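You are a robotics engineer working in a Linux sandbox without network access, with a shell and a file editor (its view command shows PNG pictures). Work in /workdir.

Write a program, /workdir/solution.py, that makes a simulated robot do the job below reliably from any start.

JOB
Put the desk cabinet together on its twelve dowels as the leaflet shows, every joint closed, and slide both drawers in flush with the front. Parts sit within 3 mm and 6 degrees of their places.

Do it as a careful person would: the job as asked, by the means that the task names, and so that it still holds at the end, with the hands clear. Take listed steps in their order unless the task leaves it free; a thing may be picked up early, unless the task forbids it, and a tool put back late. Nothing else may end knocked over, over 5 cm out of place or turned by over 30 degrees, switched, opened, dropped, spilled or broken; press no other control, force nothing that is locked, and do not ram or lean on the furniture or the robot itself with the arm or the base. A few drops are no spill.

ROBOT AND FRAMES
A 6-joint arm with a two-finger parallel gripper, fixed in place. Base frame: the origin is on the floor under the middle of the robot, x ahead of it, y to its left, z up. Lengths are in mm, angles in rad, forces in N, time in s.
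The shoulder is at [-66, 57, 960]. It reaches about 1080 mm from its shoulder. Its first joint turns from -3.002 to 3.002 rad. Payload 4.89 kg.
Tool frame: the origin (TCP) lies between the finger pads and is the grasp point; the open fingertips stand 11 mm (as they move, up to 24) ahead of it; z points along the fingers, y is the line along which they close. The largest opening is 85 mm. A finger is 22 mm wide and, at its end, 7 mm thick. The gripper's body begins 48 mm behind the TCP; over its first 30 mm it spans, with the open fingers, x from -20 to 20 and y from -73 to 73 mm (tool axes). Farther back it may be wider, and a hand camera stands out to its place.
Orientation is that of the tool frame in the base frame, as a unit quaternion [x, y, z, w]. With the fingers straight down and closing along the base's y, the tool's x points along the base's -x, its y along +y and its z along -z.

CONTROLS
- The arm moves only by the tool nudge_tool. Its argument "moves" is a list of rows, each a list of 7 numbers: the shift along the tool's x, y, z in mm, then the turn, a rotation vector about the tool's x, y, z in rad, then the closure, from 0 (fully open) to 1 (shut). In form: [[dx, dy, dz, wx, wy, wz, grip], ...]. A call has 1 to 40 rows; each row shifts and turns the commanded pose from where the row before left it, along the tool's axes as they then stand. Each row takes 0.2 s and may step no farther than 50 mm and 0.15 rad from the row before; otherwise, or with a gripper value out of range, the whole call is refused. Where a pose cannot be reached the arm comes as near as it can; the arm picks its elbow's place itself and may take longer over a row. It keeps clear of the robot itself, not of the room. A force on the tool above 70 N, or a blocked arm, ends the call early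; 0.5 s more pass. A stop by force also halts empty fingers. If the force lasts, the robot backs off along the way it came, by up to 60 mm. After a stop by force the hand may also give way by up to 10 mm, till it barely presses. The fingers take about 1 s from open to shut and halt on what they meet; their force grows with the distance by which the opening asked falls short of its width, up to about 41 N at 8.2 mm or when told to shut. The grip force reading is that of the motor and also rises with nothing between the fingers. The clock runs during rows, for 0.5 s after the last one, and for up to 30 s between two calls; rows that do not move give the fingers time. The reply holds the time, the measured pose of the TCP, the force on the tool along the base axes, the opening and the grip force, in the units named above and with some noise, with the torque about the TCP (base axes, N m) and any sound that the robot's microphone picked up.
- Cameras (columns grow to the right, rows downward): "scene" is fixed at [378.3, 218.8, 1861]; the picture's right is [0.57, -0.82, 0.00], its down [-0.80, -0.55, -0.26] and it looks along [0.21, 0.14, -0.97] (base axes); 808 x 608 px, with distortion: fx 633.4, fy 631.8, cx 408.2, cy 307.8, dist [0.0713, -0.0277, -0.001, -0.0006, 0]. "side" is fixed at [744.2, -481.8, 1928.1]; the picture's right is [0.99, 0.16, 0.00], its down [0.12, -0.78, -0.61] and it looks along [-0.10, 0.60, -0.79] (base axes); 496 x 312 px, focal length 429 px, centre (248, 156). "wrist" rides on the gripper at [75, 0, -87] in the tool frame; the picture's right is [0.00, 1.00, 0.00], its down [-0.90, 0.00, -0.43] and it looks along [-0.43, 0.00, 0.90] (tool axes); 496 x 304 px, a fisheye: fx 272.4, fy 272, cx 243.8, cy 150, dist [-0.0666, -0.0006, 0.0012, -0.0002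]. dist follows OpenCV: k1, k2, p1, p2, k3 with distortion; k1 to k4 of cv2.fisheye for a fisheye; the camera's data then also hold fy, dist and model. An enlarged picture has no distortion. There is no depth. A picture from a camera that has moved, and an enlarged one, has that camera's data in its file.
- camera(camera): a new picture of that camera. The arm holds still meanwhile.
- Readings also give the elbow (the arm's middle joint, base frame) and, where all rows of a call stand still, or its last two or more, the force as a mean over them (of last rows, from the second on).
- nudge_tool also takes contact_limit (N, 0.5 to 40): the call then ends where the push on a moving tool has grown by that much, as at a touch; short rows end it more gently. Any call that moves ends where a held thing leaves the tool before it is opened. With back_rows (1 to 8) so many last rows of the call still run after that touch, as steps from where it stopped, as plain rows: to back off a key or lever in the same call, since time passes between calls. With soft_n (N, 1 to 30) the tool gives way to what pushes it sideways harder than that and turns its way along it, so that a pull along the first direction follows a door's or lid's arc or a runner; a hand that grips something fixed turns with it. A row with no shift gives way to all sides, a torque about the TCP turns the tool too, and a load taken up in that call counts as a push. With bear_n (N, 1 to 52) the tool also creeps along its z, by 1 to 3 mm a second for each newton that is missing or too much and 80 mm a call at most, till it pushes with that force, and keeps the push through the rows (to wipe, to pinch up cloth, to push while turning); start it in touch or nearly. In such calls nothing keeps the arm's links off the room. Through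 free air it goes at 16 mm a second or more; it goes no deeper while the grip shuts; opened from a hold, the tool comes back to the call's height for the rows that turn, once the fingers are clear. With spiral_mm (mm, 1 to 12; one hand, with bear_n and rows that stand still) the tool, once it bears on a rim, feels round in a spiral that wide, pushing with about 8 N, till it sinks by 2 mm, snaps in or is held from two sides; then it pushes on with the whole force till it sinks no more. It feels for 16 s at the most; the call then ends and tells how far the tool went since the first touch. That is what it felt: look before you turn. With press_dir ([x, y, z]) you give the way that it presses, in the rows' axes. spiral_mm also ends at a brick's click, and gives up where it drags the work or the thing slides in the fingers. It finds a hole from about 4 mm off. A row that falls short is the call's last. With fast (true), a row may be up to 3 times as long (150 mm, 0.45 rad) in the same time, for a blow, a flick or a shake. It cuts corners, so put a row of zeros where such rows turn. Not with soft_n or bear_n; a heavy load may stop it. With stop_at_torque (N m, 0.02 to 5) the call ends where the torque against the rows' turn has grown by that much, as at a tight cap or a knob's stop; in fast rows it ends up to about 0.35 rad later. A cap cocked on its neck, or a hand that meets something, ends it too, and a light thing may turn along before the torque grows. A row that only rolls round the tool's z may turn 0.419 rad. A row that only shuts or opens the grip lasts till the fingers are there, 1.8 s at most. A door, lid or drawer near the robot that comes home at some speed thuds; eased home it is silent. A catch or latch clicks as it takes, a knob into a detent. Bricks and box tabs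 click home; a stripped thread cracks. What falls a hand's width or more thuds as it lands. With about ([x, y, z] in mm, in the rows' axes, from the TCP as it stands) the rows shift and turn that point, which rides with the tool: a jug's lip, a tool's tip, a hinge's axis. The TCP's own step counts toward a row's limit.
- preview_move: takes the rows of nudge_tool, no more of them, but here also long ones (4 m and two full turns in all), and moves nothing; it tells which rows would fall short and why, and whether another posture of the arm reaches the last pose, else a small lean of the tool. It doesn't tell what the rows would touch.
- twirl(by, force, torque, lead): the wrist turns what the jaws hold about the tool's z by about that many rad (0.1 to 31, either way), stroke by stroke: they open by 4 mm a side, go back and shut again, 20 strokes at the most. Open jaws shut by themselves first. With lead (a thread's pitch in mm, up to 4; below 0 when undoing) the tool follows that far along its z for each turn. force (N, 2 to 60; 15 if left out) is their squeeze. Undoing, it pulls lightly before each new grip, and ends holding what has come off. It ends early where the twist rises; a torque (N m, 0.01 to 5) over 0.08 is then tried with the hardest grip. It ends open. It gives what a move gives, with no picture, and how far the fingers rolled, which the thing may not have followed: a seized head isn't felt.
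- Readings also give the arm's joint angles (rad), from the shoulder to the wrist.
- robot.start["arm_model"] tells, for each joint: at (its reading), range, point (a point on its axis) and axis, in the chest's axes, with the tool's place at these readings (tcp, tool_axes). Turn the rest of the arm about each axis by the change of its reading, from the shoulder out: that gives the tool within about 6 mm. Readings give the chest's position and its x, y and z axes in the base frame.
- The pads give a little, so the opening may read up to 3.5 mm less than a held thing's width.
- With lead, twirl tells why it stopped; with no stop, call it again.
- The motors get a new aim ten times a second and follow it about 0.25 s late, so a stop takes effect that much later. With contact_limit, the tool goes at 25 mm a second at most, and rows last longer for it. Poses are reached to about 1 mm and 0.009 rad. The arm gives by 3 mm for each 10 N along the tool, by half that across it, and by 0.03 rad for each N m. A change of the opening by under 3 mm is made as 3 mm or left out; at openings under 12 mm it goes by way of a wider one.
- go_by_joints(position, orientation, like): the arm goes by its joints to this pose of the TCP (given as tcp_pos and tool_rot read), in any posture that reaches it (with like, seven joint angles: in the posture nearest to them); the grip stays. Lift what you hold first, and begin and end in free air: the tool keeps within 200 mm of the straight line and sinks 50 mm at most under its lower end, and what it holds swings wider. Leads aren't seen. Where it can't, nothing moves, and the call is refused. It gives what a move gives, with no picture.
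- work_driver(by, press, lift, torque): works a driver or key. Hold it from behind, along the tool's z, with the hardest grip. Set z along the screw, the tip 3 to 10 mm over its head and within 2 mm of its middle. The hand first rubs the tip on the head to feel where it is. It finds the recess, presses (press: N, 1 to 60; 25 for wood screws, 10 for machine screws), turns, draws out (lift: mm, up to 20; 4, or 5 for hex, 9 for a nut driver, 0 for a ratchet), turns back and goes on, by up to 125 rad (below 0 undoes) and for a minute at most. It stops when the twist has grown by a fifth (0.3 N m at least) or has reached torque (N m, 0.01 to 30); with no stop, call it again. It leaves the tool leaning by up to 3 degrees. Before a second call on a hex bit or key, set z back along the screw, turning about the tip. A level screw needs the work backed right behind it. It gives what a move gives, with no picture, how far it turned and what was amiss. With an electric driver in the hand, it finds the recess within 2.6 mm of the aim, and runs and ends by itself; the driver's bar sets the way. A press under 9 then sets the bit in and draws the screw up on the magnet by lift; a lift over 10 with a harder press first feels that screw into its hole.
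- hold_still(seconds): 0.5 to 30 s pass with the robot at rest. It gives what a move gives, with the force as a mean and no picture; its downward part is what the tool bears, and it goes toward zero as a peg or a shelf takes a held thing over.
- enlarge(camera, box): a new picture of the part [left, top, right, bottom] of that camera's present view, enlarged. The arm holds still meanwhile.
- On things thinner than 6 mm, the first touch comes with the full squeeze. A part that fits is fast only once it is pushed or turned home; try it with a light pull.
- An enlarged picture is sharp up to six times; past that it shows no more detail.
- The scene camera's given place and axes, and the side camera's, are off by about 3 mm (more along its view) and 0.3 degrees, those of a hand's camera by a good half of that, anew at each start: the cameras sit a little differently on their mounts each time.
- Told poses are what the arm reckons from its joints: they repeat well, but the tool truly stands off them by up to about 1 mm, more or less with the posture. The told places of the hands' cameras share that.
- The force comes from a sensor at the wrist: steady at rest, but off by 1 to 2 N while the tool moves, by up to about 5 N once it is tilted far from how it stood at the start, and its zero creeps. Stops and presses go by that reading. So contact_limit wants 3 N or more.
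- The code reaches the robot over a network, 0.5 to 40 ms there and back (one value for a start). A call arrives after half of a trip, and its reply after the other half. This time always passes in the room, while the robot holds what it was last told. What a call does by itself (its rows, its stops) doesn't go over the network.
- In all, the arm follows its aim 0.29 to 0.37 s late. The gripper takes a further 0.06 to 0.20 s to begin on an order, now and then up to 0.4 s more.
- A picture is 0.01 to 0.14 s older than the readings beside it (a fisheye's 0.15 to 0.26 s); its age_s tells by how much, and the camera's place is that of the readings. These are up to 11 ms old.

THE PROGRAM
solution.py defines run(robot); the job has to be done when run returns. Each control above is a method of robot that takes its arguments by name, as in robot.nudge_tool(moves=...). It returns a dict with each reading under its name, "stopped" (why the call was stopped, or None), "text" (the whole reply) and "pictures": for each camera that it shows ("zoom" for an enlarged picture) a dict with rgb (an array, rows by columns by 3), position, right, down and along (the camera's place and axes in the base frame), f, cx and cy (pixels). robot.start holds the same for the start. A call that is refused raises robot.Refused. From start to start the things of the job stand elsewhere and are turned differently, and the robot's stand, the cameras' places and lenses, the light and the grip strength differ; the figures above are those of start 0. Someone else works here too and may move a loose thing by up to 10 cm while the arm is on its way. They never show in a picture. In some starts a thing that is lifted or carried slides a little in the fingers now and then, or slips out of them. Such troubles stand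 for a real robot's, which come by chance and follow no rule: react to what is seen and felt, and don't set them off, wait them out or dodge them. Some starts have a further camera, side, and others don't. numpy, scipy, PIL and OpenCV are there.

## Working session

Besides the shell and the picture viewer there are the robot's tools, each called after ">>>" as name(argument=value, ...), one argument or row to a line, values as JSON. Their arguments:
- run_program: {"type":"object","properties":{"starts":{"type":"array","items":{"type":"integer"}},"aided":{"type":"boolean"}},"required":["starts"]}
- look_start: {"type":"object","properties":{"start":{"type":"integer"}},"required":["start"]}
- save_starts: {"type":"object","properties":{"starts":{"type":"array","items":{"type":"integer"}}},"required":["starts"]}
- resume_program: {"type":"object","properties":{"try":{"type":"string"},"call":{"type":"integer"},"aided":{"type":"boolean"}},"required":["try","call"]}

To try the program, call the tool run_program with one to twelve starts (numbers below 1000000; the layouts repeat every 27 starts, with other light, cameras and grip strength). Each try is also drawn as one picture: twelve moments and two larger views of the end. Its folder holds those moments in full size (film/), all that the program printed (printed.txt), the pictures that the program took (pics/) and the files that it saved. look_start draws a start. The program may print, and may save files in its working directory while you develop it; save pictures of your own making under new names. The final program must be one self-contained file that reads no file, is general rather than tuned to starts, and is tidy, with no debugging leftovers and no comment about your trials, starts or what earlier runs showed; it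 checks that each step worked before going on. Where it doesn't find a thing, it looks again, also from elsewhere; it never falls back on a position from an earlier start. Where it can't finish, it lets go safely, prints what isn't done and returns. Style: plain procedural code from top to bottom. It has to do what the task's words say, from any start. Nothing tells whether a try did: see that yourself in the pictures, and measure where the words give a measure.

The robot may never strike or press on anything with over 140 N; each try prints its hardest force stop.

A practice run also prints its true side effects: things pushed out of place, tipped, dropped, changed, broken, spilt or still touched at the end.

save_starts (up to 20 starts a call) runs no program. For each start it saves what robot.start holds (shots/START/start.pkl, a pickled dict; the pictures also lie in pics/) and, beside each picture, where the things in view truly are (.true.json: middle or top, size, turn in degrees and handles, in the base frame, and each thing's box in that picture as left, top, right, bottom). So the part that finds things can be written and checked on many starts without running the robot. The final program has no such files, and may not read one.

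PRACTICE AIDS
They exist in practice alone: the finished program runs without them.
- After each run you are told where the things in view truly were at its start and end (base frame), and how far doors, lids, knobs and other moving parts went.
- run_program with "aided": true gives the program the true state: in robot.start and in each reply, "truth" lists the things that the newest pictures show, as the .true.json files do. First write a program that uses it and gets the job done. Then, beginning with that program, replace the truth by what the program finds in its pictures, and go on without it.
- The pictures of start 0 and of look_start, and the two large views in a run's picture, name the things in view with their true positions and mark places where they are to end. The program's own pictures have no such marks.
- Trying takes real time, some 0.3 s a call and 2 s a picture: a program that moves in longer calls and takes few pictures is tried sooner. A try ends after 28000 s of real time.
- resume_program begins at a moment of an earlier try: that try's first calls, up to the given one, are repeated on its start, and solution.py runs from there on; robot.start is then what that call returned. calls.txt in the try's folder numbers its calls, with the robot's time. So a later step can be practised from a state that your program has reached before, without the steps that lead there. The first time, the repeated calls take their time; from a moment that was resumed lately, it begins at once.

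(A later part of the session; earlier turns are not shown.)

```bash
cd /workdir; cat dev/a_head.py; cat dev/b_vision.py
```

```text
"""Puts the desk cabinet together in the leaflet's order and slides both drawers in.

Every part is found by fitting the edges of its shape to pictures: the scene camera tells roughly where it is,
the wrist camera tells exactly, also how it sits in the fingers. Lengths are in mm, poses are 4 x 4 matrices.
"""
import functools
import itertools
import math

import cv2
import numpy as np
from scipy import ndimage, optimize
from scipy.spatial.transform import Rotation

# ---------------------------------------------------------------- the parts' shapes
# A shape's origin is the middle of its foot. The cabinet's x runs from left to right, its y from front to back.
# boxes have edges and a body, bulk only a body; rings are (middle, axis, radius, half that shows), rods (end, end, radius).
# holds are (place of the fingertips, closing axis, width, cost); pinches are the same for a thing that lies on its -y side,
# told by the pads' lowest corner. nudges are turns that the closing fingers can give a thing, flips those that leave it the same.
# rests are the ways in which a part can come to rest (shift, turn), from the proper one to the least handy.

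X, Y, UP = (1, 0, 0), (0, 1, 0), (0, 0, 1)
BASE_TOP, UPRIGHT_HEIGHT, PANEL_HEIGHT, DOWEL_LENGTH, TOP_THICKNESS = 21.0, 60.0, 67.5, 32.0, 18.0
UPRIGHT_X, HOLE_Y, BAY_X, GROOVE_Y, FRONT_Y = (-108.0, 0.0, 108.0), (-40.0, 40.0), (-54.0, 54.0), 54.9, -65.0
BASE_HOLE_DEPTH, UPRIGHT_HOLE_DEPTH, GROOVE_DEPTH, RACK_DEPTH = 13.0, 20.0, 8.6, 15.6
DRAWER_FRONT, DRAWER_BACK, KNOB_END = -57.5, 57.8, -79.5
QUARTER, STANDING = math.pi / 2, (0, 0, 0, 0, 0, 0)


def loop(points):
    return [(points[i - 1], points[i]) for i in range(len(points))]


def frame(x0, x1, y0, y1, z):
    return loop([(x0, y0, z), (x1, y0, z), (x1, y1, z), (x0, y1, z)])


BASE = dict(boxes=[((-117, -65, 3.5), (117, 65, BASE_TOP))],
            rings=[((x, y, BASE_TOP), UP, 5.1, 0) for x in UPRIGHT_X for y in HOLE_Y],
            lines=frame(-99, -9, 52.7, 57.1, BASE_TOP) + frame(9, 99, 52.7, 57.1, BASE_TOP), period=2 * math.pi)
UPRIGHT = dict(boxes=[((-65, -9, 0), (65, 9, UPRIGHT_HEIGHT))],
               rings=[((x, 0, z), (0, 0, up), 5.2, 0) for x in HOLE_Y for z, up in ((0, -1), (UPRIGHT_HEIGHT, 1))], pitch=3.0, period=math.pi,
               holds=[((x, 0, 35), Y, 18, abs(x) / 60) for x in (0, -22, 22, -44, 44)],
               pinches=[((x, -8.5, 30), UP, UPRIGHT_HEIGHT, 1 + abs(x + 5) / 50) for x in (10, -5, -20, -35)],
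               nudges=[(a, 0, 0) for a in (-0.22, 0.22, -0.44, 0.44)], flips=[X, Y],
               rests=[STANDING, (-30, 0, 65, 0, QUARTER, 0), (0, 30, 9, QUARTER, 0, 0)])
PANEL = dict(boxes=[((-44.3, -2.05, 0), (44.3, 2.05, PANEL_HEIGHT))], pitch=2.5, period=math.pi,
             holds=[((x, 0, z), Y, 4.1, abs(x) / 40 + (z - 45) / 30) for x in (0, -14, 14, -28, 28) for z in (45, 53)],
             pinches=[((x, -2.05, 33.75), UP, PANEL_HEIGHT, 1 + abs(x + 5) / 40) for x in (8, -5, -18, -30)], flips=[X, Y],
             rests=[STANDING, (-33.75, 0, 44.3, 0, QUARTER, 0), (0, 33.75, 2.05, QUARTER, 0, 0)])
PANEL_CORNERS = dict(lines=[((x, -1.4, z), (x, 1.4, z)) for x in (-44.3, 44.3) for z in (0, PANEL_HEIGHT)], pitch=0.35)
HELD_PANEL = dict(members=[(dict(PANEL, pitch=12.0), np.eye(4)), (PANEL_CORNERS, np.eye(4))])    # seen edge-on, its corners tell most
TOP = dict(boxes=[((-117, -65, 0), (117, 65, TOP_THICKNESS)), ((-69.5, 10.2, 18), (69.5, 21.8, 43.3)), ((-69.5, -21.8, 18), (69.5, -10.2, 43.3))],
           period=math.pi, holds=[((x, 0, z), Y, 43.6, (x / 18) ** 2 / 2 + (z - 22) / 30) for x in (0, -10, 10, -22, 22) for z in (22, 26, 30)],
           nudges=[(0, 0, a) for a in (-0.3, 0.3, -0.6, 0.6)], rests=[STANDING])
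DRAWER = dict(boxes=[((-44, DRAWER_FRONT, 0), (44, -45.6, 57.7))],
              bulk=[((-44.2, -45.6, 0), (-38.2, DRAWER_BACK, 49.4)), ((38.2, -45.6, 0), (44.2, DRAWER_BACK, 49.4)),
                    ((-44.2, 51.8, 0), (44.2, DRAWER_BACK, 49.4)), ((-44.2, -45.6, 0), (44.2, DRAWER_BACK, 5)),
                    ((-6, -79, 23), (6, -57, 35))],
              lines=frame(-44.2, 44.2, -45.6, DRAWER_BACK, 49.4) + frame(-38.2, 38.2, -45.6, 51.8, 49.4)
              + frame(-44.2, 44.2, -45.6, DRAWER_BACK, 0) + [((x, DRAWER_BACK, 0), (x, DRAWER_BACK, 49.4)) for x in (-44.2, 44.2)],
              rods=[((0, -67, 28.9), (0, -77, 28.9), 8.95)],
              rings=[((0, -77.3, 28.9), (0, -1, 0), 8.95, -1), ((0, -66.5, 28.9), (0, -1, 0), 8.95, 1)], pitch=3.0, period=2 * math.pi,
              holds=[((0, -51.5, z), Y, 12, (z - 44) / 20) for z in (44, 47)] + [((0, 54.8, 30), Y, 6, 0.8)]
              + [((x, y, z), X, 6, abs(y + 9) / 40 + (z - 23) / 20) for x in (-41.2, 41.2) for y in (-24, -9, 2, 12, 24) for z in (29, 39)],
              rests=[STANDING, (-25, 0, 44.2, 0, QUARTER, 0), (25, 0, 44.2, 0, -QUARTER, 0), (0, -25, DRAWER_BACK, -QUARTER, 0, 0)])
KNOB = dict(DRAWER, holds=[((0, y, 20), X, 18, 0) for y in (-76, -80)])
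DOWEL = dict(bulk=[((-3.4, -3.4, 1), (3.4, 3.4, 31))], rods=[((0, 0, 1.6), (0, 0, 30.4), 5.0)],
             rings=[((0, 0, DOWEL_LENGTH), UP, 3.4, 0), ((0, 0, 0), (0, 0, -1), 3.4, 0),
                    ((0, 0, 30.4), UP, 5.0, -1), ((0, 0, 1.6), UP, 5.0, 1)], period=math.pi,
             holds=[((0, 0, z), (math.cos(k * math.pi / 8), math.sin(k * math.pi / 8), 0), 10, (z - 17) / 20) for k in range(8) for z in (17, 21)],
             pinches=[((0, -5, z), X, 10, 1 + (z - 22) / 20) for z in (22, 24.5, 27, 29)] + [((x, -5, 16), UP, 32, 2) for x in (-3, 3)], flips=[Y],
             rests=[STANDING, (0, 16, 5, QUARTER, 0, 0)])
HELD_DOWEL = dict(DOWEL, rings=DOWEL["rings"][2:])    # between the fingers, only its outline shows
HOLDER = dict(boxes=[((-80, -60, 0), (80, 60, 17.5))], period=math.pi)
HOLDER_SEATS = [(x, y, 6.0) for y in (-40, 0, 40) for x in (-60, -20, 20, 60)]
RACK = dict(boxes=[((-30, -45, 0), (30, 45, 21.8))], pitch=3.0, period=math.pi,
            holds=[((0, y, 11), X, 60, 0) for y in (-39, 39)] + [((0, 0, 5), X, 60, 0)], rests=[STANDING])
RACK_SEATS = [(0, -25, 6.2), (0, 25, 6.2)]
LEAFLET = dict(lines=loop([(-211, 130, 230), (-211, 0, 4), (211, 0, 4), (211, 130, 230)])[1:],
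               bulk=[((-210, 1 + 13 * k, 0), (210, 250, 23 * (k + 1))) for k in range(12)], pitch=8.0, period=2 * math.pi)

EDGE_CONTRAST = 0.02
DESK_HEIGHT = 740.0    # the usual height; it only seeds the first fit, the desk itself is measured
# ---------------------------------------------------------------- poses

def pose(p=(0, 0, 0), yaw=0.0, R=None):
    T = np.eye(4)
    T[:3, :3] = Rotation.from_rotvec([0, 0, yaw]).as_matrix() if R is None else R
    T[:3, 3] = p
    return T


def step(v):
    """The pose of a shift v[:3] and a rotation vector v[3:]."""
    return pose(v[:3], R=Rotation.from_rotvec(np.array(v[3:], float)).as_matrix())


def shift(x=0.0, y=0.0, z=0.0):
    return pose((x, y, z))


def inv(T):
    return pose(-T[:3, :3].T @ T[:3, 3], R=T[:3, :3].T)


def at(T, P):
    return np.asarray(P, float) @ T[:3, :3].T + T[:3, 3]


def about(point, turn):
    return pose(point) @ step([0, 0, 0, *turn]) @ inv(pose(point))


def dot(a, b):
    return (a * b).sum(-1)


def yaw_of(T):
    return math.atan2(T[1, 0], T[0, 0])


def turn_of(T):
    return Rotation.from_matrix(T[:3, :3]).as_rotvec()


def tilt_of(T):
    return math.acos(min(1.0, max(-1.0, T[2, 2])))


def wrap(a, period=2 * math.pi):
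    return (a + period / 2) % period - period / 2


def unit(v):
    v = np.asarray(v, float)
    return v / np.maximum(np.linalg.norm(v, axis=-1, keepdims=True), 1e-9)


# ---------------------------------------------------------------- fitting a shape's edges to pictures

def project(view, P):
    Q = at(inv(view["T"]), P)
    q = Q[..., :2] / np.maximum(Q[..., 2:], 1e-3)
    if "bend" in view:
        r2 = np.minimum((q ** 2).sum(-1, keepdims=True), 1.2)
        q = q * (1 + view["bend"][0] * r2 + view["bend"][1] * r2 ** 2)
    return q * view["f"] + view["c"]


def as_view(picture, mount=np.eye(4), hand=()):
    R = Rotation.from_matrix(np.stack([picture["right"], picture["down"], picture["along"]], 1)).as_matrix()
    view = dict(T=pose(picture["position"], R=R) @ mount, f=np.array([picture["f"], picture.get("fy", picture["f"])]),
                c=np.array([picture["cx"], picture["cy"]]), img=np.log(picture["rgb"].astype(np.float32) + 20), hand=list(hand))
    if picture.get("model") == "radial":
        view["bend"] = picture["dist"][:2]
    return view


def segment(a, b, pitch):
    a, b = np.array(a, float), np.array(b, float)
    n = max(1, int(round(np.linalg.norm(b - a) / pitch - 0.3)))
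    return a + np.outer((np.arange(n) + 0.5) / n, b - a), np.tile(unit(b - a), (n, 1))


def box_edges(box):
    edges = []
    for axis in range(3):
        for i in (0, 1):
            for j in (0, 1):
                a = np.zeros(3)
                a[(axis + 1) % 3], a[(axis + 2) % 3] = box[i][(axis + 1) % 3], box[j][(axis + 2) % 3]
                b = a.copy()
                a[axis], b[axis] = box[0][axis], box[1][axis]
                edges.append((a, b))
    return edges


def joined(members):
    """One shape made of several, given as (shape, its pose in the whole)."""
    return dict(members=list(members), period=2 * math.pi)


def outline(shape, eye):
    """Points on a shape's edges and the edges' directions, for an eye given in the shape's frame."""
    if "members" in shape:
        found = [(outline(member, at(inv(T), eye)), T) for member, T in shape["members"]]
        return np.concatenate([at(T, P) for (P, _), T in found]), np.concatenate([D @ T[:3, :3].T for (_, D), T in found])
    pitch = shape.get("pitch", 4.0)
    lines = list(shape.get("lines", []))
    rings = list(shape.get("rings", []))
    for box in shape.get("boxes", []):
        lines += box_edges(box)
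    found = []
    for a, b, radius in shape.get("rods", []):
        a, b = np.array(a, float), np.array(b, float)
        axis = unit(b - a)
        out = eye - a - axis * ((eye - a) @ axis)
        far = np.linalg.norm(out)
        if far > 2 * radius:
            k = radius / far
            for side in (-1, 1):
                rim = radius * (k * out / far + side * math.sqrt(1 - k * k) * np.cross(axis, out / far))
                found.append(segment(a + rim, b + rim, 1.5))
    for centre, axis, radius, half in rings:
        axis = np.array(axis, float)
        u = np.roll(np.abs(axis), 1)
        angle = np.arange(20)[:, None] * math.pi / 10
        spoke = np.cos(angle) * u + np.sin(angle) * np.cross(axis, u)
        facing = spoke @ unit(eye - np.array(centre))
        keep = facing * half > 0.03 if half else np.full(20, (eye - np.array(centre)) @ axis > 0)
        found.append(((centre + radius * spoke)[keep], np.cross(axis, spoke)[keep]))
    found += [segment(a, b, pitch) for a, b in lines]
    return np.concatenate([f[0] for f in found]), np.concatenate([f[1] for f in found])


def solids(shape, T, grow=0.0):
    """A shape's body as a list of (pose, low corner, high corner)."""
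    if "members" in shape:
        return [body for member, place in shape["members"] for body in solids(member, T @ place, grow)]
    return [(T, np.array(lo) - grow, np.array(hi) + grow) for lo, hi in shape.get("boxes", []) + shape.get("bulk", [])]


def hidden(eye, P, bodies):
    behind = np.zeros(len(P), bool)
    for T, lo, hi in bodies:
        back = inv(T)
        e = at(back, eye)
        d = at(back, P) - e
        d[np.abs(d) < 1e-9] = 1e-9
        t0, t1 = (lo - e) / d, (hi - e) / d
        enter, leave = np.minimum(t0, t1).max(1), np.maximum(t0, t1).min(1)
        behind |= (enter < leave) & (enter < 1) & (leave > 0)
    return behind


def edge_profiles(view, shape, T, others, reach):
    """For each visible edge point: how much the picture looks like an edge, along the edge's normal."""
    eye = view["T"][:3, 3]
    P, D = outline(shape, at(inv(T), eye))
    W = at(T, P)
    uv = project(view, W)
    size = np.array(view["img"].shape[1::-1])
    along = project(view, at(T, P + D)) - uv
    scale = view["f"][0] / np.linalg.norm(W - eye, axis=1)
    facing = (np.linalg.norm(along, axis=1) > 0.3 * scale) & ~hidden(eye, W, solids(shape, T, -0.08))
    keep = facing & (uv > 4).all(1) & (uv < size - 5).all(1) & (at(inv(view["T"]), W)[:, 2] > 20)
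    keep[keep] = ~hidden(eye, W[keep], list(others) + view["hand"])
    if keep.sum() < 3:
        return None
    P, uv, along = P[keep], uv[keep], unit(along[keep])
    normal = along[:, ::-1] * [1, -1]
    n = int(min(90, reach * np.median(scale[keep]))) + 6
    s = np.arange(-n, n + 1)
    colour = 0
    for k in (-2, -1, 1, 2, 0):
        q = (uv[:, None] + s[None, :, None] * normal[:, None] + k * along[:, None]).astype(np.float32)
        colour = colour + cv2.remap(view["img"], q[..., 0], q[..., 1], cv2.INTER_LINEAR, borderMode=cv2.BORDER_REPLICATE) / 5
    slope = ndimage.gaussian_filter1d(colour, 1.0, axis=1, order=1, mode="nearest")
    tint = slope - slope.mean(2, keepdims=True)
    g = np.sqrt(slope.mean(2) ** 2 + 4 * (tint ** 2).sum(2))
    left, right = np.roll(g, 1, 1), np.roll(g, -1, 1)
    peak = (g >= left) & (g > right)
    peak[:, [0, -1]] = False
    where = s + np.clip(0.5 * (left - right) / np.minimum(left - 2 * g + right, -1e-9), -0.5, 0.5)
    strength = np.where(peak, g ** 2 / (g ** 2 + EDGE_CONTRAST ** 2), 0)
    if "fresh" in view:
        strength *= cv2.remap(view["fresh"], q[..., 0], q[..., 1], cv2.INTER_LINEAR)
    return dict(view=view, P=P, uv=uv, normal=normal, where=where, strength=strength, n=n, scale=np.median(scale[keep]),
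                shown=keep.sum() / facing.sum())


def offsets(prof, T):
    return ((project(prof["view"], at(T, prof["P"])) - prof["uv"]) * prof["normal"]).sum(1)


def jacobian(prof, T):
    d = offsets(prof, T)
    return d, np.stack([(offsets(prof, T @ step(np.eye(6)[k] * h)) - d) / h for k, h in enumerate([0.1] * 3 + [1e-3] * 3)], 1)


def nearest_edge(prof, d, width):
    vote = prof["strength"] * np.exp(-0.5 * ((prof["where"] - d[:, None]) / width) ** 2)
    best = vote.argmax(1)
    rows = np.arange(len(d))
    return prof["where"][rows, best], vote[rows, best]


def search(views, shape, T, span, others):
    """The best pose on a grid round T; span gives the half range along and about each of the shape's axes."""
    span = np.array(span, float)
    arm = np.abs(outline(shape, at(inv(T), views[0]["T"][:3, 3]))[0]).max()
    extent = span * np.repeat([1.0, arm], 3)
    profs = [p for p in (edge_profiles(v, shape, T, others, np.linalg.norm(extent)) for v in views) if p]
    if not profs:
        return T
    cell = max(extent.max() / 12, 1.5 / min(p["scale"] for p in profs))
    while np.prod(2 * np.ceil(extent / cell) + 1) > 12000:
        cell *= 1.1
    axes = [np.linspace(-s, s, 2 * int(np.ceil(e / cell)) + 1) for s, e in zip(span, extent)]
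    grid = np.stack(np.meshgrid(*axes, indexing="ij"), -1).reshape(-1, 6).astype(np.float32)
    total = 0
    for p in profs:
        width = max(1.0, 0.6 * cell * p["scale"])
        soft = p["strength"].copy()
        for k in range(1, int(2 * width) + 1):
            near = p["strength"] * math.exp(-0.5 * (k / width) ** 2)
            soft[:, k:] = np.maximum(soft[:, k:], near[:, :-k])
            soft[:, :-k] = np.maximum(soft[:, :-k], near[:, k:])
        J = jacobian(p, T)[1].astype(np.float32)
        for i in range(len(J)):
            total = total + soft[i][np.clip((grid @ J[i] + p["n"] + 0.5).astype(int), 0, 2 * p["n"])]
    total = total * (1 - 0.01 * ((grid / np.maximum(span, 1e-6)) ** 2).sum(1))
    return T @ step(grid[np.argmax(total)].astype(float))


def fit(views, shape, T, slack, span=None, others=()):
    """Fits a shape's pose to the pictures' edges. slack: how far it may go along and about each of its axes.

    Gives the pose, the share of its visible edges that the pictures show, and the matched edge points."""
    if span is not None:
        span = np.array(span, float)
        T = search(views, shape, T, span, others)
        if span[:3].max() > 6:
            T = search(views, shape, T, span / 4, others)
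    slack = np.array(slack, float)
    gone = np.zeros(6)
    for widths in ((3.0, 2.5, 2.0), (1.5, 1.2, 1.0, 1.0)):
        profs = [p for p in (edge_profiles(v, shape, T, others, 2.0) for v in views) if p]
        if not profs:
            return T, 0.0, []
        for width in widths:
            H, b = np.eye(6), -gone
            for p in profs:
                d, J = jacobian(p, T)
                where, vote = nearest_edge(p, d, width)
                J = J * slack
                H = H + J.T @ (J * vote[:, None])
                b = b + J.T @ (vote * (where - d))
            move = np.linalg.solve(H, b)
            gone = gone + move
            T = T @ step(move * slack)
    matches = []
    for p in profs:
        where, vote = nearest_edge(p, offsets(p, T), 1.2)
        matches.append(dict(p, uv=p["uv"] + where[:, None] * p["normal"], vote=vote))
    return T, float(np.concatenate([m["vote"] for m in matches]).mean()), matches


def fit_along(axes, views, shape, T, slack, span=None, others=()):
    """As fit, with slack and span told in the frame axes."""
    seat = inv(axes) @ T
    axes, score, matches = fit(views, joined([(shape, seat)]), axes, slack, span, others)
    return axes @ seat, score, matches


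def evidence(result):
    """How strongly a fit speaks for the thing being there: the edges that were seen, less those that were missed."""
    return sum((m["vote"] - 0.35).sum() for m in result[2])


def trust(result):
    """A fit's score, cut down if most of the thing is out of sight."""
    return result[1] * min(1.0, max([m["shown"] for m in result[2]] + [0]) / 0.6)


# ---------------------------------------------------------------- searching a picture of the desk
# A chart is a grid of places on the desk, into which a picture is redrawn as if seen from above.

def chart_of(view, height, low, high, cell, eye=(0.3, 0.2, 3000.0)):
    x, y = np.meshgrid(np.arange(low[0], high[0], cell), np.arange(low[1], high[1], cell))
    return dict(view=view, x=x, y=y, height=height, cell=cell, eye=np.array(eye), layers={})


def from_above(chart, z):
    """The picture redrawn for things at this height over the desk, and where it has something to tell."""
    view = chart["view"]
    uv = project(view, np.stack([chart["x"], chart["y"], np.full_like(chart["x"], chart["height"] + z)], -1)).astype(np.float32)
    inside = (uv > 5).all(2) & (uv < np.array(view["img"].shape[1::-1]) - 6).all(2)
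    if "fresh" in view:
        inside &= cv2.erode(cv2.remap(view["fresh"], uv[..., 0], uv[..., 1], cv2.INTER_LINEAR), np.ones((2, 2), np.uint8)) > 0.9
    return cv2.remap(view["img"], uv[..., 0], uv[..., 1], cv2.INTER_LINEAR, borderMode=cv2.BORDER_REPLICATE), inside


def desk_map(view, height):
    """A chart of all within the arm's reach, with the places that lie on the desk's green top."""
    chart = chart_of(view, height, (100, -600), (1400, 1100), 2.5)
    flat, inside = from_above(chart, 0)
    flat = cv2.GaussianBlur(flat, (0, 0), 1.5)
    green = flat[..., 1] - (flat[..., 0] + flat[..., 2]) / 2
    limit = 0.35 * np.percentile(green[inside], 88) + 0.65 * np.percentile(green[inside], 20)
    top = ndimage.binary_opening((green > limit) & inside, iterations=3)
    labels = ndimage.label(top)[0]
    top = labels == np.argmax(np.bincount(labels.ravel())[1:]) + 1
    hull = cv2.convexHull(np.argwhere(top)[:, ::-1].astype(np.int32))
    chart["desk"] = cv2.fillConvexPoly(np.zeros(top.shape, np.uint8), hull, 1) > 0
    return chart


def edge_layer(chart, z, direction):
    """How much each place of the chart looks like an edge at height z that runs in this direction (in 15 degree steps)."""
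    if z not in chart["layers"]:
        flat, inside = from_above(chart, z)
        flat = cv2.GaussianBlur(flat, (0, 0), 0.6)
        grey = flat.mean(2, keepdims=True)
        flat = np.concatenate([grey, 2 * (flat - grey)], 2)
        gx, gy = cv2.Scharr(flat, cv2.CV_32F, 1, 0) / 32, cv2.Scharr(flat, cv2.CV_32F, 0, 1) / 32
        xx, yy, xy = dot(gx, gx), dot(gy, gy), dot(gx, gy)
        chart["layers"][z] = dict(c=(yy - xx) / (xx + yy + 1e-9), s=-2 * xy / (xx + yy + 1e-9), g=inside * (xx + yy) / (xx + yy + 0.07 ** 2))
    layer = chart["layers"][z]
    if direction not in layer:
        a = direction * math.pi / 6
        along = np.maximum(layer["c"] * math.cos(a) + layer["s"] * math.sin(a), 0) ** 3 * layer["g"]
        layer[direction] = ((cv2.dilate(along, np.ones((3, 3), np.uint8)) + along) * 127).astype(np.uint8)
    return layer[direction]


def corners(bodies):
    return np.concatenate([at(T, [(x, y, z) for x in (lo[0], hi[0]) for y in (lo[1], hi[1]) for z in (lo[2], hi[2])]) for T, lo, hi in bodies])


def cells_of(chart, P):
    return np.round((P[..., :2] - [chart["x"][0, 0], chart["y"][0, 0]]) / chart["cell"]).astype(np.int32)


def read_off(chart, values, P):
    cells = np.clip(cells_of(chart, P), 0, np.array(values.shape[::-1]) - 1)
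    return values[cells[..., 1], cells[..., 0]]


def covered(chart, bodies):
    mask = np.zeros(chart["x"].shape, np.uint8)
    for body in bodies:
        cv2.fillConvexPoly(mask, cv2.convexHull(cells_of(chart, corners([body]))), 1)
    return mask > 0


def overlap(sizes, by):
    """The parts of two equal grids that cover each other when the second is read that many cells further on."""
    return tuple(slice(max(0, -k), n - max(0, k)) for n, k in zip(sizes, by)), tuple(slice(max(0, k), n + min(0, k)) for n, k in zip(sizes, by))


def candidates(chart, shape, free, count):
    """The poses on the free places of the chart in which the shape's edges match it best, each after its merit."""
    cell, body = chart["cell"], solids(shape, np.eye(4), -0.02)
    best, best_yaw = np.full(free.shape, -1e3, np.float32), np.zeros(free.shape, np.float32)
    for yaw in np.arange(0, shape["period"], np.clip(2.8 * cell / np.abs(corners(body)[:, :2]).max(), 0.04, 0.15)):
        eye = at(pose(yaw=-yaw), chart["eye"])
        P, D = outline(shape, eye)
        D = D[:, :2] - D[:, 2:] * eye[:2] / eye[2]
        seen = np.flatnonzero((np.linalg.norm(D, axis=1) > 0.3) & ~hidden(eye, P, body))
        some = seen[np.linspace(0, len(seen) - 1, min(110, len(seen))).astype(int)]
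        cells = np.round(at(pose(yaw=yaw), P[some])[:, 1::-1] / cell).astype(int)
        directions = np.round((np.arctan2(D[some, 1], D[some, 0]) + yaw) * 12 / math.pi).astype(int) % 12
        total = np.zeros(free.shape, np.uint16)
        for by, level, direction in zip(cells, np.round(P[some, 2] / (2.8 * cell)), directions):
            here, there = overlap(free.shape, by)
            total[here] += edge_layer(chart, level * 2.8 * cell, direction)[there]
        merit = (total * np.float32(1 / 254 / len(some)) - 0.2) * len(seen)
        best_yaw[merit > best] = yaw
        best = np.maximum(best, merit)
    best[~free] = -1e3
    found = []
    for _ in range(count):
        j, i = np.unravel_index(np.argmax(best), best.shape)
        found.append((float(best[j, i]), pose((chart["x"][j, i], chart["y"][j, i], chart["height"]), best_yaw[j, i])))
        best[max(0, j - 8):j + 9, max(0, i - 8):i + 9] = -1e3
    return found
```

```bash
cd /workdir; cat dev/c_motion.py
```

```text
# ---------------------------------------------------------------- the arm

S = {}          # the robot, its last readings, the commanded pose, the calibration and the things on the desk
FULL_OPENING = 85.3
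SHUT = -1.0     # an opening that stands for the hardest grip
ROLL_LIMIT = 3.0


class Trouble(Exception):
    """A step did not work out; its text tells what was seen or felt."""


def learn_arm(start):
    model = start["arm_model"]
    point, axis = np.array(model["point"]) + start["chest position"], np.array(model["axis"])
    tcp = np.array(model["tcp"]) + start["chest position"]
    side = axis[1]
    offset = (point[6] - point[5]) @ -axis[5]
    wrist = point[5] - axis[5] * offset
    links = [np.linalg.norm(np.cross(point[b] - point[a], side)) for a, b in ((1, 3), (3, 4))]
    S.update(shoulder=point[0], upper=links[0], fore=links[1], sideways=(wrist - point[0]) @ side, wrist=offset,
             hand=np.linalg.norm(tcp - wrist), reach=sum(links) - 3)


def posture(T):
    """The arm's coordinates for tool poses: swing, the wrist's place in the arm's plane (out, up), pitch, lean, roll."""
    x, z = T[..., :3, 0], T[..., :3, 2]
    W = T[..., :3, 3] - S["hand"] * z - S["shoulder"]
    swing = np.arctan2(W[..., 1], W[..., 0]) - np.arcsin(np.minimum(1.0, S["sideways"] / np.hypot(W[..., 0], W[..., 1])))
    out, side = (np.stack([np.cos(a), np.sin(a), 0 * a], -1) for a in (swing, swing + QUARTER))
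    e = unit(np.cross(z, side))
    V = W - S["wrist"] * e
    return np.stack([swing, dot(V, out), V[..., 2], np.arctan2(e[..., 2], dot(e, out)), np.arcsin(np.clip(dot(z, side), -1, 1)),
                     np.arctan2(dot(np.cross(x, e), z), -dot(e, x))], -1)


def tool_at(q):
    out, side = np.array([math.cos(q[0]), math.sin(q[0]), 0]), np.array([-math.sin(q[0]), math.cos(q[0]), 0])
    e = math.cos(q[3]) * out + math.sin(q[3]) * np.array(UP)
    z = math.sin(q[4]) * side + math.cos(q[4]) * np.cross(side, e)
    x = -math.cos(q[5]) * e - math.sin(q[5]) * np.cross(z, e)
    p = S["shoulder"] + q[1] * out + [0, 0, q[2]] + S["sideways"] * side + S["wrist"] * e + S["hand"] * z
    return pose(p, R=np.stack([x, np.cross(z, x), z], 1))


def reachable(T, spare=0.0):
    _, out, up, pitch, lean, roll = np.moveaxis(posture(T), -1, 0)
    far = np.hypot(out, up)
    return (far > 250) & (far < S["reach"] - spare) & (pitch > -0.85) & (abs(lean) < 1.15) & (abs(roll) < ROLL_LIMIT - spare / 200)


def outward(p):
    return unit((np.asarray(p) - S["shoulder"]) * [1, 1, 0])


def distance(p):
    return np.linalg.norm((np.asarray(p) - S["shoulder"])[..., :2], axis=-1)


def bearing(p):
    return math.atan2(*outward(p)[1::-1])


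def pointing_down(p, yaw, lean=0.0):
    """The tool at p with its camera on the side opposite to yaw; lean tips the fingers towards yaw."""
    return pose(p, yaw) @ pose(R=np.diag([-1.0, 1.0, -1.0])) @ step([0, 0, 0, 0, -lean, 0])


def raised(T, by):
    return shift(z=by) @ T


def fingertip(opening):
    return math.sqrt(57 ** 2 - (opening / 2 - 6) ** 2) - 33


def hand_boxes(opening):
    tip, w = fingertip(opening), opening / 2
    boxes = [((-19, -42, -98), (19, 42, -48)), ((-38, -38, -190), (38, 38, -96)), ((-56, -18, -125), (-33, 18, -81))]
    for x, y0, y1, z0, z1 in [(11, w, w + 7, tip - 38, tip), (7.5, w, w + 13.5, tip - 41, tip - 5), (15, w, w + 33, tip - 55, tip - 37),
                              (19, min(w, 8) + w / 2, 56 + w / 2, -92, tip - 55)]:
        boxes += [((-x, y0, z0), (x, y1, z1)), ((-x, -y1, z0), (x, -y0, z1))]
    return boxes


def surface(boxes, pitch):
    points = []
    for lo, hi in boxes:
        axes = [np.linspace(a, b, int(math.ceil((b - a) / pitch)) + 1) for a, b in zip(lo, hi)]
        grid = np.stack(np.meshgrid(*axes, indexing="ij"), -1).reshape(-1, 3)
        points.append(grid[((grid == lo) | (grid == hi)).any(1)])
    return np.concatenate(points)


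def gap(points, bodies, radius=0.0):
    """The least distance between the points (or balls) and the bodies."""
    least = 1e3
    low, high = points.min(0), points.max(0)
    for T, lo, hi in bodies:
        middle, half = (lo + hi) / 2, (hi - lo) / 2
        centre = at(T, middle)
        if np.linalg.norm(np.maximum(0, np.maximum(low - centre, centre - high))) - np.linalg.norm(half) - np.max(radius) < min(least, 40):
            d = np.abs((points - centre) @ T[:3, :3]) - half
            least = min(least, (np.linalg.norm(np.maximum(d, 0), axis=1) + np.minimum(d.max(1), 0) - radius).min())
    return least


def arm_balls(T):
    q = posture(T)
    out, side = np.array([math.cos(q[0]), math.sin(q[0]), 0]), np.array([-math.sin(q[0]), math.cos(q[0]), 0])
    far = min(math.hypot(q[1], q[2]), S["reach"])
    rise = math.atan2(q[2], q[1]) + math.acos(np.clip((far ** 2 + S["upper"] ** 2 - S["fore"] ** 2) / (2 * far * S["upper"]), -1, 1))
    elbow = S["shoulder"] + S["upper"] * (math.cos(rise) * out + math.sin(rise) * np.array(UP))
    V = S["shoulder"] + q[1] * out + [0, 0, q[2]]
    W = T[:3, 3] - S["hand"] * T[:3, 2]
    chain = [elbow, V, V - 25 * side, V + S["sideways"] * side, W, W + 60 * T[:3, 2]]
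    return np.concatenate([np.linspace(a, b, 8) for a, b in zip(chain, chain[1:])])


@functools.cache
def skin(opening):
    """Points on the hand and its camera."""
    boxes = hand_boxes(opening)
    return np.concatenate([surface(boxes[3:7], 4), surface(boxes[:3] + boxes[7:] + [((36, -18, -130), (99, 18, -81))], 9)])


def hand_gap(T, opening, bodies):
    """How far the hand and the wrist keep from the bodies."""
    return min(gap(at(T, skin(round(opening))), bodies), gap(arm_balls(T), bodies, 62.0))


def note(reply):
    S.update(reply=reply, tool=pose(reply["tcp_pos"], R=Rotation.from_quat(reply["tool_rot"]).as_matrix()),
             force=np.array(reply["contact_force"], float), opening=reply["gripper_width"])
    return reply


def check_hold():
    stop = S["reply"]["stopped"] or ""
    if held() and S["grip"] == SHUT and ("left the tool" in stop or S["opening"] < held()["grip"]["width"] / 2):
        S.update(aim=S["tool"], adrift=True)
        raise Trouble("the %s slipped in the fingers" % held()["name"])


def rows_along(poses, stride):
    """Rows from the commanded pose through the poses. Each is rounded as the arm would, and the next makes up for it."""
    rows, here = [], S["aim"]
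    closure = 1.0 if S["grip"] == SHUT else round(1 - S["grip"] / FULL_OPENING, 3)
    for goal in poses:
        origin, change = here, inv(here) @ goal
        turn = turn_of(change)
        n = max(1, math.ceil(max(np.linalg.norm(change[:3, 3]) / stride, np.linalg.norm(turn) / (0.003 * stride)) - 0.02))
        for k in range(1, n + 1):
            part = inv(here) @ origin @ step(np.r_[change[:3, 3], turn] * k / n)
            row = np.r_[np.round(part[:3, 3], 1), np.round(turn_of(part), 4)]
            here = here @ step(row)
            rows.append(([float(v) for v in row] + [closure], here))
    return rows


def move(poses, stride=45.0, rest=0, **options):
    """Moves through the poses by at most stride mm a row, then rests for some rows. Tells whether it got there.

    Only a move with options may be stopped on the way; any other stop is trouble."""
    rows = rows_along(poses, stride)
    rows += [([0.0] * 6 + rows[-1][0][6:], rows[-1][1])] * rest
    for first in range(0, len(rows), 40):
        batch = rows[first:first + 40]
        reply = note(S["robot"].nudge_tool(moves=[row for row, _ in batch], **options))
        S["aim"] = batch[-1][1]
        dbg_move(reply, options) #dbg
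        if reply["stopped"] or "bear_n" in options or "out of reach" in reply["text"]:
            S.update(aim=S["tool"], adrift=True)
        check_hold()
        if reply["stopped"] and not options:
            raise Trouble("the arm " + reply["stopped"])
        if reply["stopped"]:
            return False
    return True


def touch(goal, limit=4.0, stride=2.5):
    """Goes slowly and straight towards the goal until the tool meets something. Tells whether it did."""
    start = S["aim"]
    if move([goal], stride, contact_limit=limit):
        return False
    if np.linalg.norm(turn_of(inv(start) @ goal)) < 0.03:
        way = unit((goal - start)[:3, 3])
        S["aim"] = pose(start[:3, 3] + way * ((S["tool"] - start)[:3, 3] @ way), R=goal[:3, :3])
    return True


def press(force, floor, stride=11.0):
    """Pushes straight down with up to that force until the tool is at the height floor, then eases off.

    The arm gives way under the load, outwards and by pitching; the aim leads by as much."""
    start, tare, aside = S["aim"], S["force"], np.zeros(3)
    out = outward(start[:3, 3])
    for _ in range(10):
        push, level = S["force"] - tare, S["tool"][2, 3]
        load = max(0.0, level - S["aim"][2, 3] + min(0.5 * (force - push[2]), stride))
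        aside += 0.1 * push * [1, 1, 0]
        lead = Rotation.from_rotvec(0.0009 * load * np.cross(UP, out)).as_matrix()
        move([pose(np.r_[start[:2, 3], level - load] + aside - 0.13 * load * out, R=lead @ start[:3, :3])], stride / 4, rest=2)
        dbg("       press", round(S["tool"][2, 3] - floor, 2), S["force"] - tare) #dbg
        if S["tool"][2, 3] < floor or (S["force"][2] - tare[2] > force - 4 and level - S["tool"][2, 3] < 0.2):
            break
    move([raised(start, S["tool"][2, 3] - start[2, 3])], 10)


def set_grip(opening, rest=0):
    S["grip"] = opening
    move([S["aim"]], rest=rest)


def anchor(T):
    """Commands the pose outright, so that the commanded pose is known again after a stop. T is where the tool is, in free air."""
    try:
        note(S["robot"].go_by_joints(position=[float(v) for v in T[:3, 3]], like=S["reply"]["joint angles"],
                                     orientation=[float(v) for v in Rotation.from_matrix(T[:3, :3]).as_quat()]))
        S.update(aim=T, adrift=False)
    except S["robot"].Refused:
        dbg("anchor refused") #dbg
        S["aim"] = S["tool"]
    check_hold()


def within_reach(q):
    q = q.copy()
    q[1] = min(q[1], math.sqrt((S["reach"] - 0.5) ** 2 - q[2] ** 2))
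    return q


def route(start, goal, height, radius):
    """Poses from start to goal: up to the height, round within the radius, and down. Gives the three legs."""
    ends = [posture(start), posture(goal)]
    near = abs(ends[0][0] - ends[1][0]) < 0.12 and abs(ends[0][5] - ends[1][5]) < 0.5
    stations = []
    for T, q in zip((start, goal), ends):
        above = within_reach(q + [0, 0, max(0.0, height - T[2, 3]), 0, 0, 0])
        inward = 0.0 if near else max(0.0, distance(tool_at(above)[:3, 3]) - radius)
        stations.append([q, above, above - [0, inward, 0, 0, 0, 0]])
    stations = stations[0] + stations[1][::-1]
    legs = []
    for k, (a, b) in enumerate(zip(stations, stations[1:])):
        n = math.ceil(np.max(np.abs(b - a) / [0.045, 40, 40, 0.09, 0.09, 0.125]) - 0.02)
        legs.append([])
        for i in range(1, n + 1):
            q = a + (b - a) * i / n
            if k in (0, 4):
                q[1] = max(a[1], b[1])
            if k == 2:
                q[2] += max(0.0, height - tool_at(q)[2, 3])
            legs[k].append(tool_at(within_reach(q)))
    return legs[0], legs[1] + legs[2] + legs[3], legs[4] + [goal]


# ---------------------------------------------------------------- taking pictures

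def wrist_view(points):
    """An enlarged wrist picture that holds the points."""
    lens = S["lens"]
    Q = at(inv(S["tool"] @ S["eye"]), points)
    q = np.clip(Q[:, :2] / np.maximum(Q[:, 2:], 10), [-0.95, -0.95], [0.95, 0.62])
    middle, half = (q.min(0) + q.max(0)) / 2, max(0.152, (q.max(0) - q.min(0)).max() / 2 + 0.02)
    middle[1] = np.clip(middle[1], -0.55, 0.5)
    ends = middle + [[-half, 0], [half, 0]]
    r = np.linalg.norm(ends, axis=1, keepdims=True) + 1e-9
    angle = np.arctan(r)
    uv = ends / r * angle * (1 + lens["dist"][0] * angle ** 2) * lens["f"] + [lens["cx"], lens["cy"]]
    height, width = lens["rgb"].shape[:2]
    box = np.clip([uv[0, 0], uv[:, 1].min() - 5, uv[1, 0], uv[:, 1].max() + 5], 0, [width, height] * 2)
    picture = S["robot"].enlarge(camera="wrist", box=[int(round(v)) for v in box])["pictures"]["zoom"]
    view = as_view(picture, S["mount"])
    view["tool"] = view["T"] @ inv(S["mount"]) @ inv(S["eye"])
    view["hand"] = solids(dict(boxes=hand_boxes(S["opening"])), view["tool"], 1.0)
    view["rgb"] = picture["rgb"] #dbg
    return view


def scene_view(points=None):
    """The scene camera's picture, or an enlarged part of it that holds the points."""
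    if points is None:
        picture = S["robot"].camera(camera="scene")["pictures"]["scene"]
    else:
        uv = project(S["overview"], points)
        middle, half = (uv.min(0) + uv.max(0)) / 2, np.maximum((uv.max(0) - uv.min(0)) / 2 + 6, [68, 51])
        height, width = S["overview"]["img"].shape[:2]
        box = np.clip(np.r_[middle - half, middle + half], [0, 0, 20, 20], [width - 20, height - 20, width, height])
        picture = S["robot"].enlarge(camera="scene", box=[int(v) for v in box])["pictures"]["zoom"]
    view = as_view(picture)
    view["T"] = S["scene_error"] @ view["T"]
    view["rgb"] = picture["rgb"] #dbg
    return view


def viewpoint(point, yaw, lean, far):
    """The tool pose from which the wrist camera sees the point well ahead of the fingers, from that far."""
    T = pointing_down((0, 0, 0), yaw, lean)
    T[:3, 3] = point - at(T, S["eye"][:3, 3] + far * np.array([-0.28, 0, 0.96]))
    return tool_at(within_reach(posture(T)))
```

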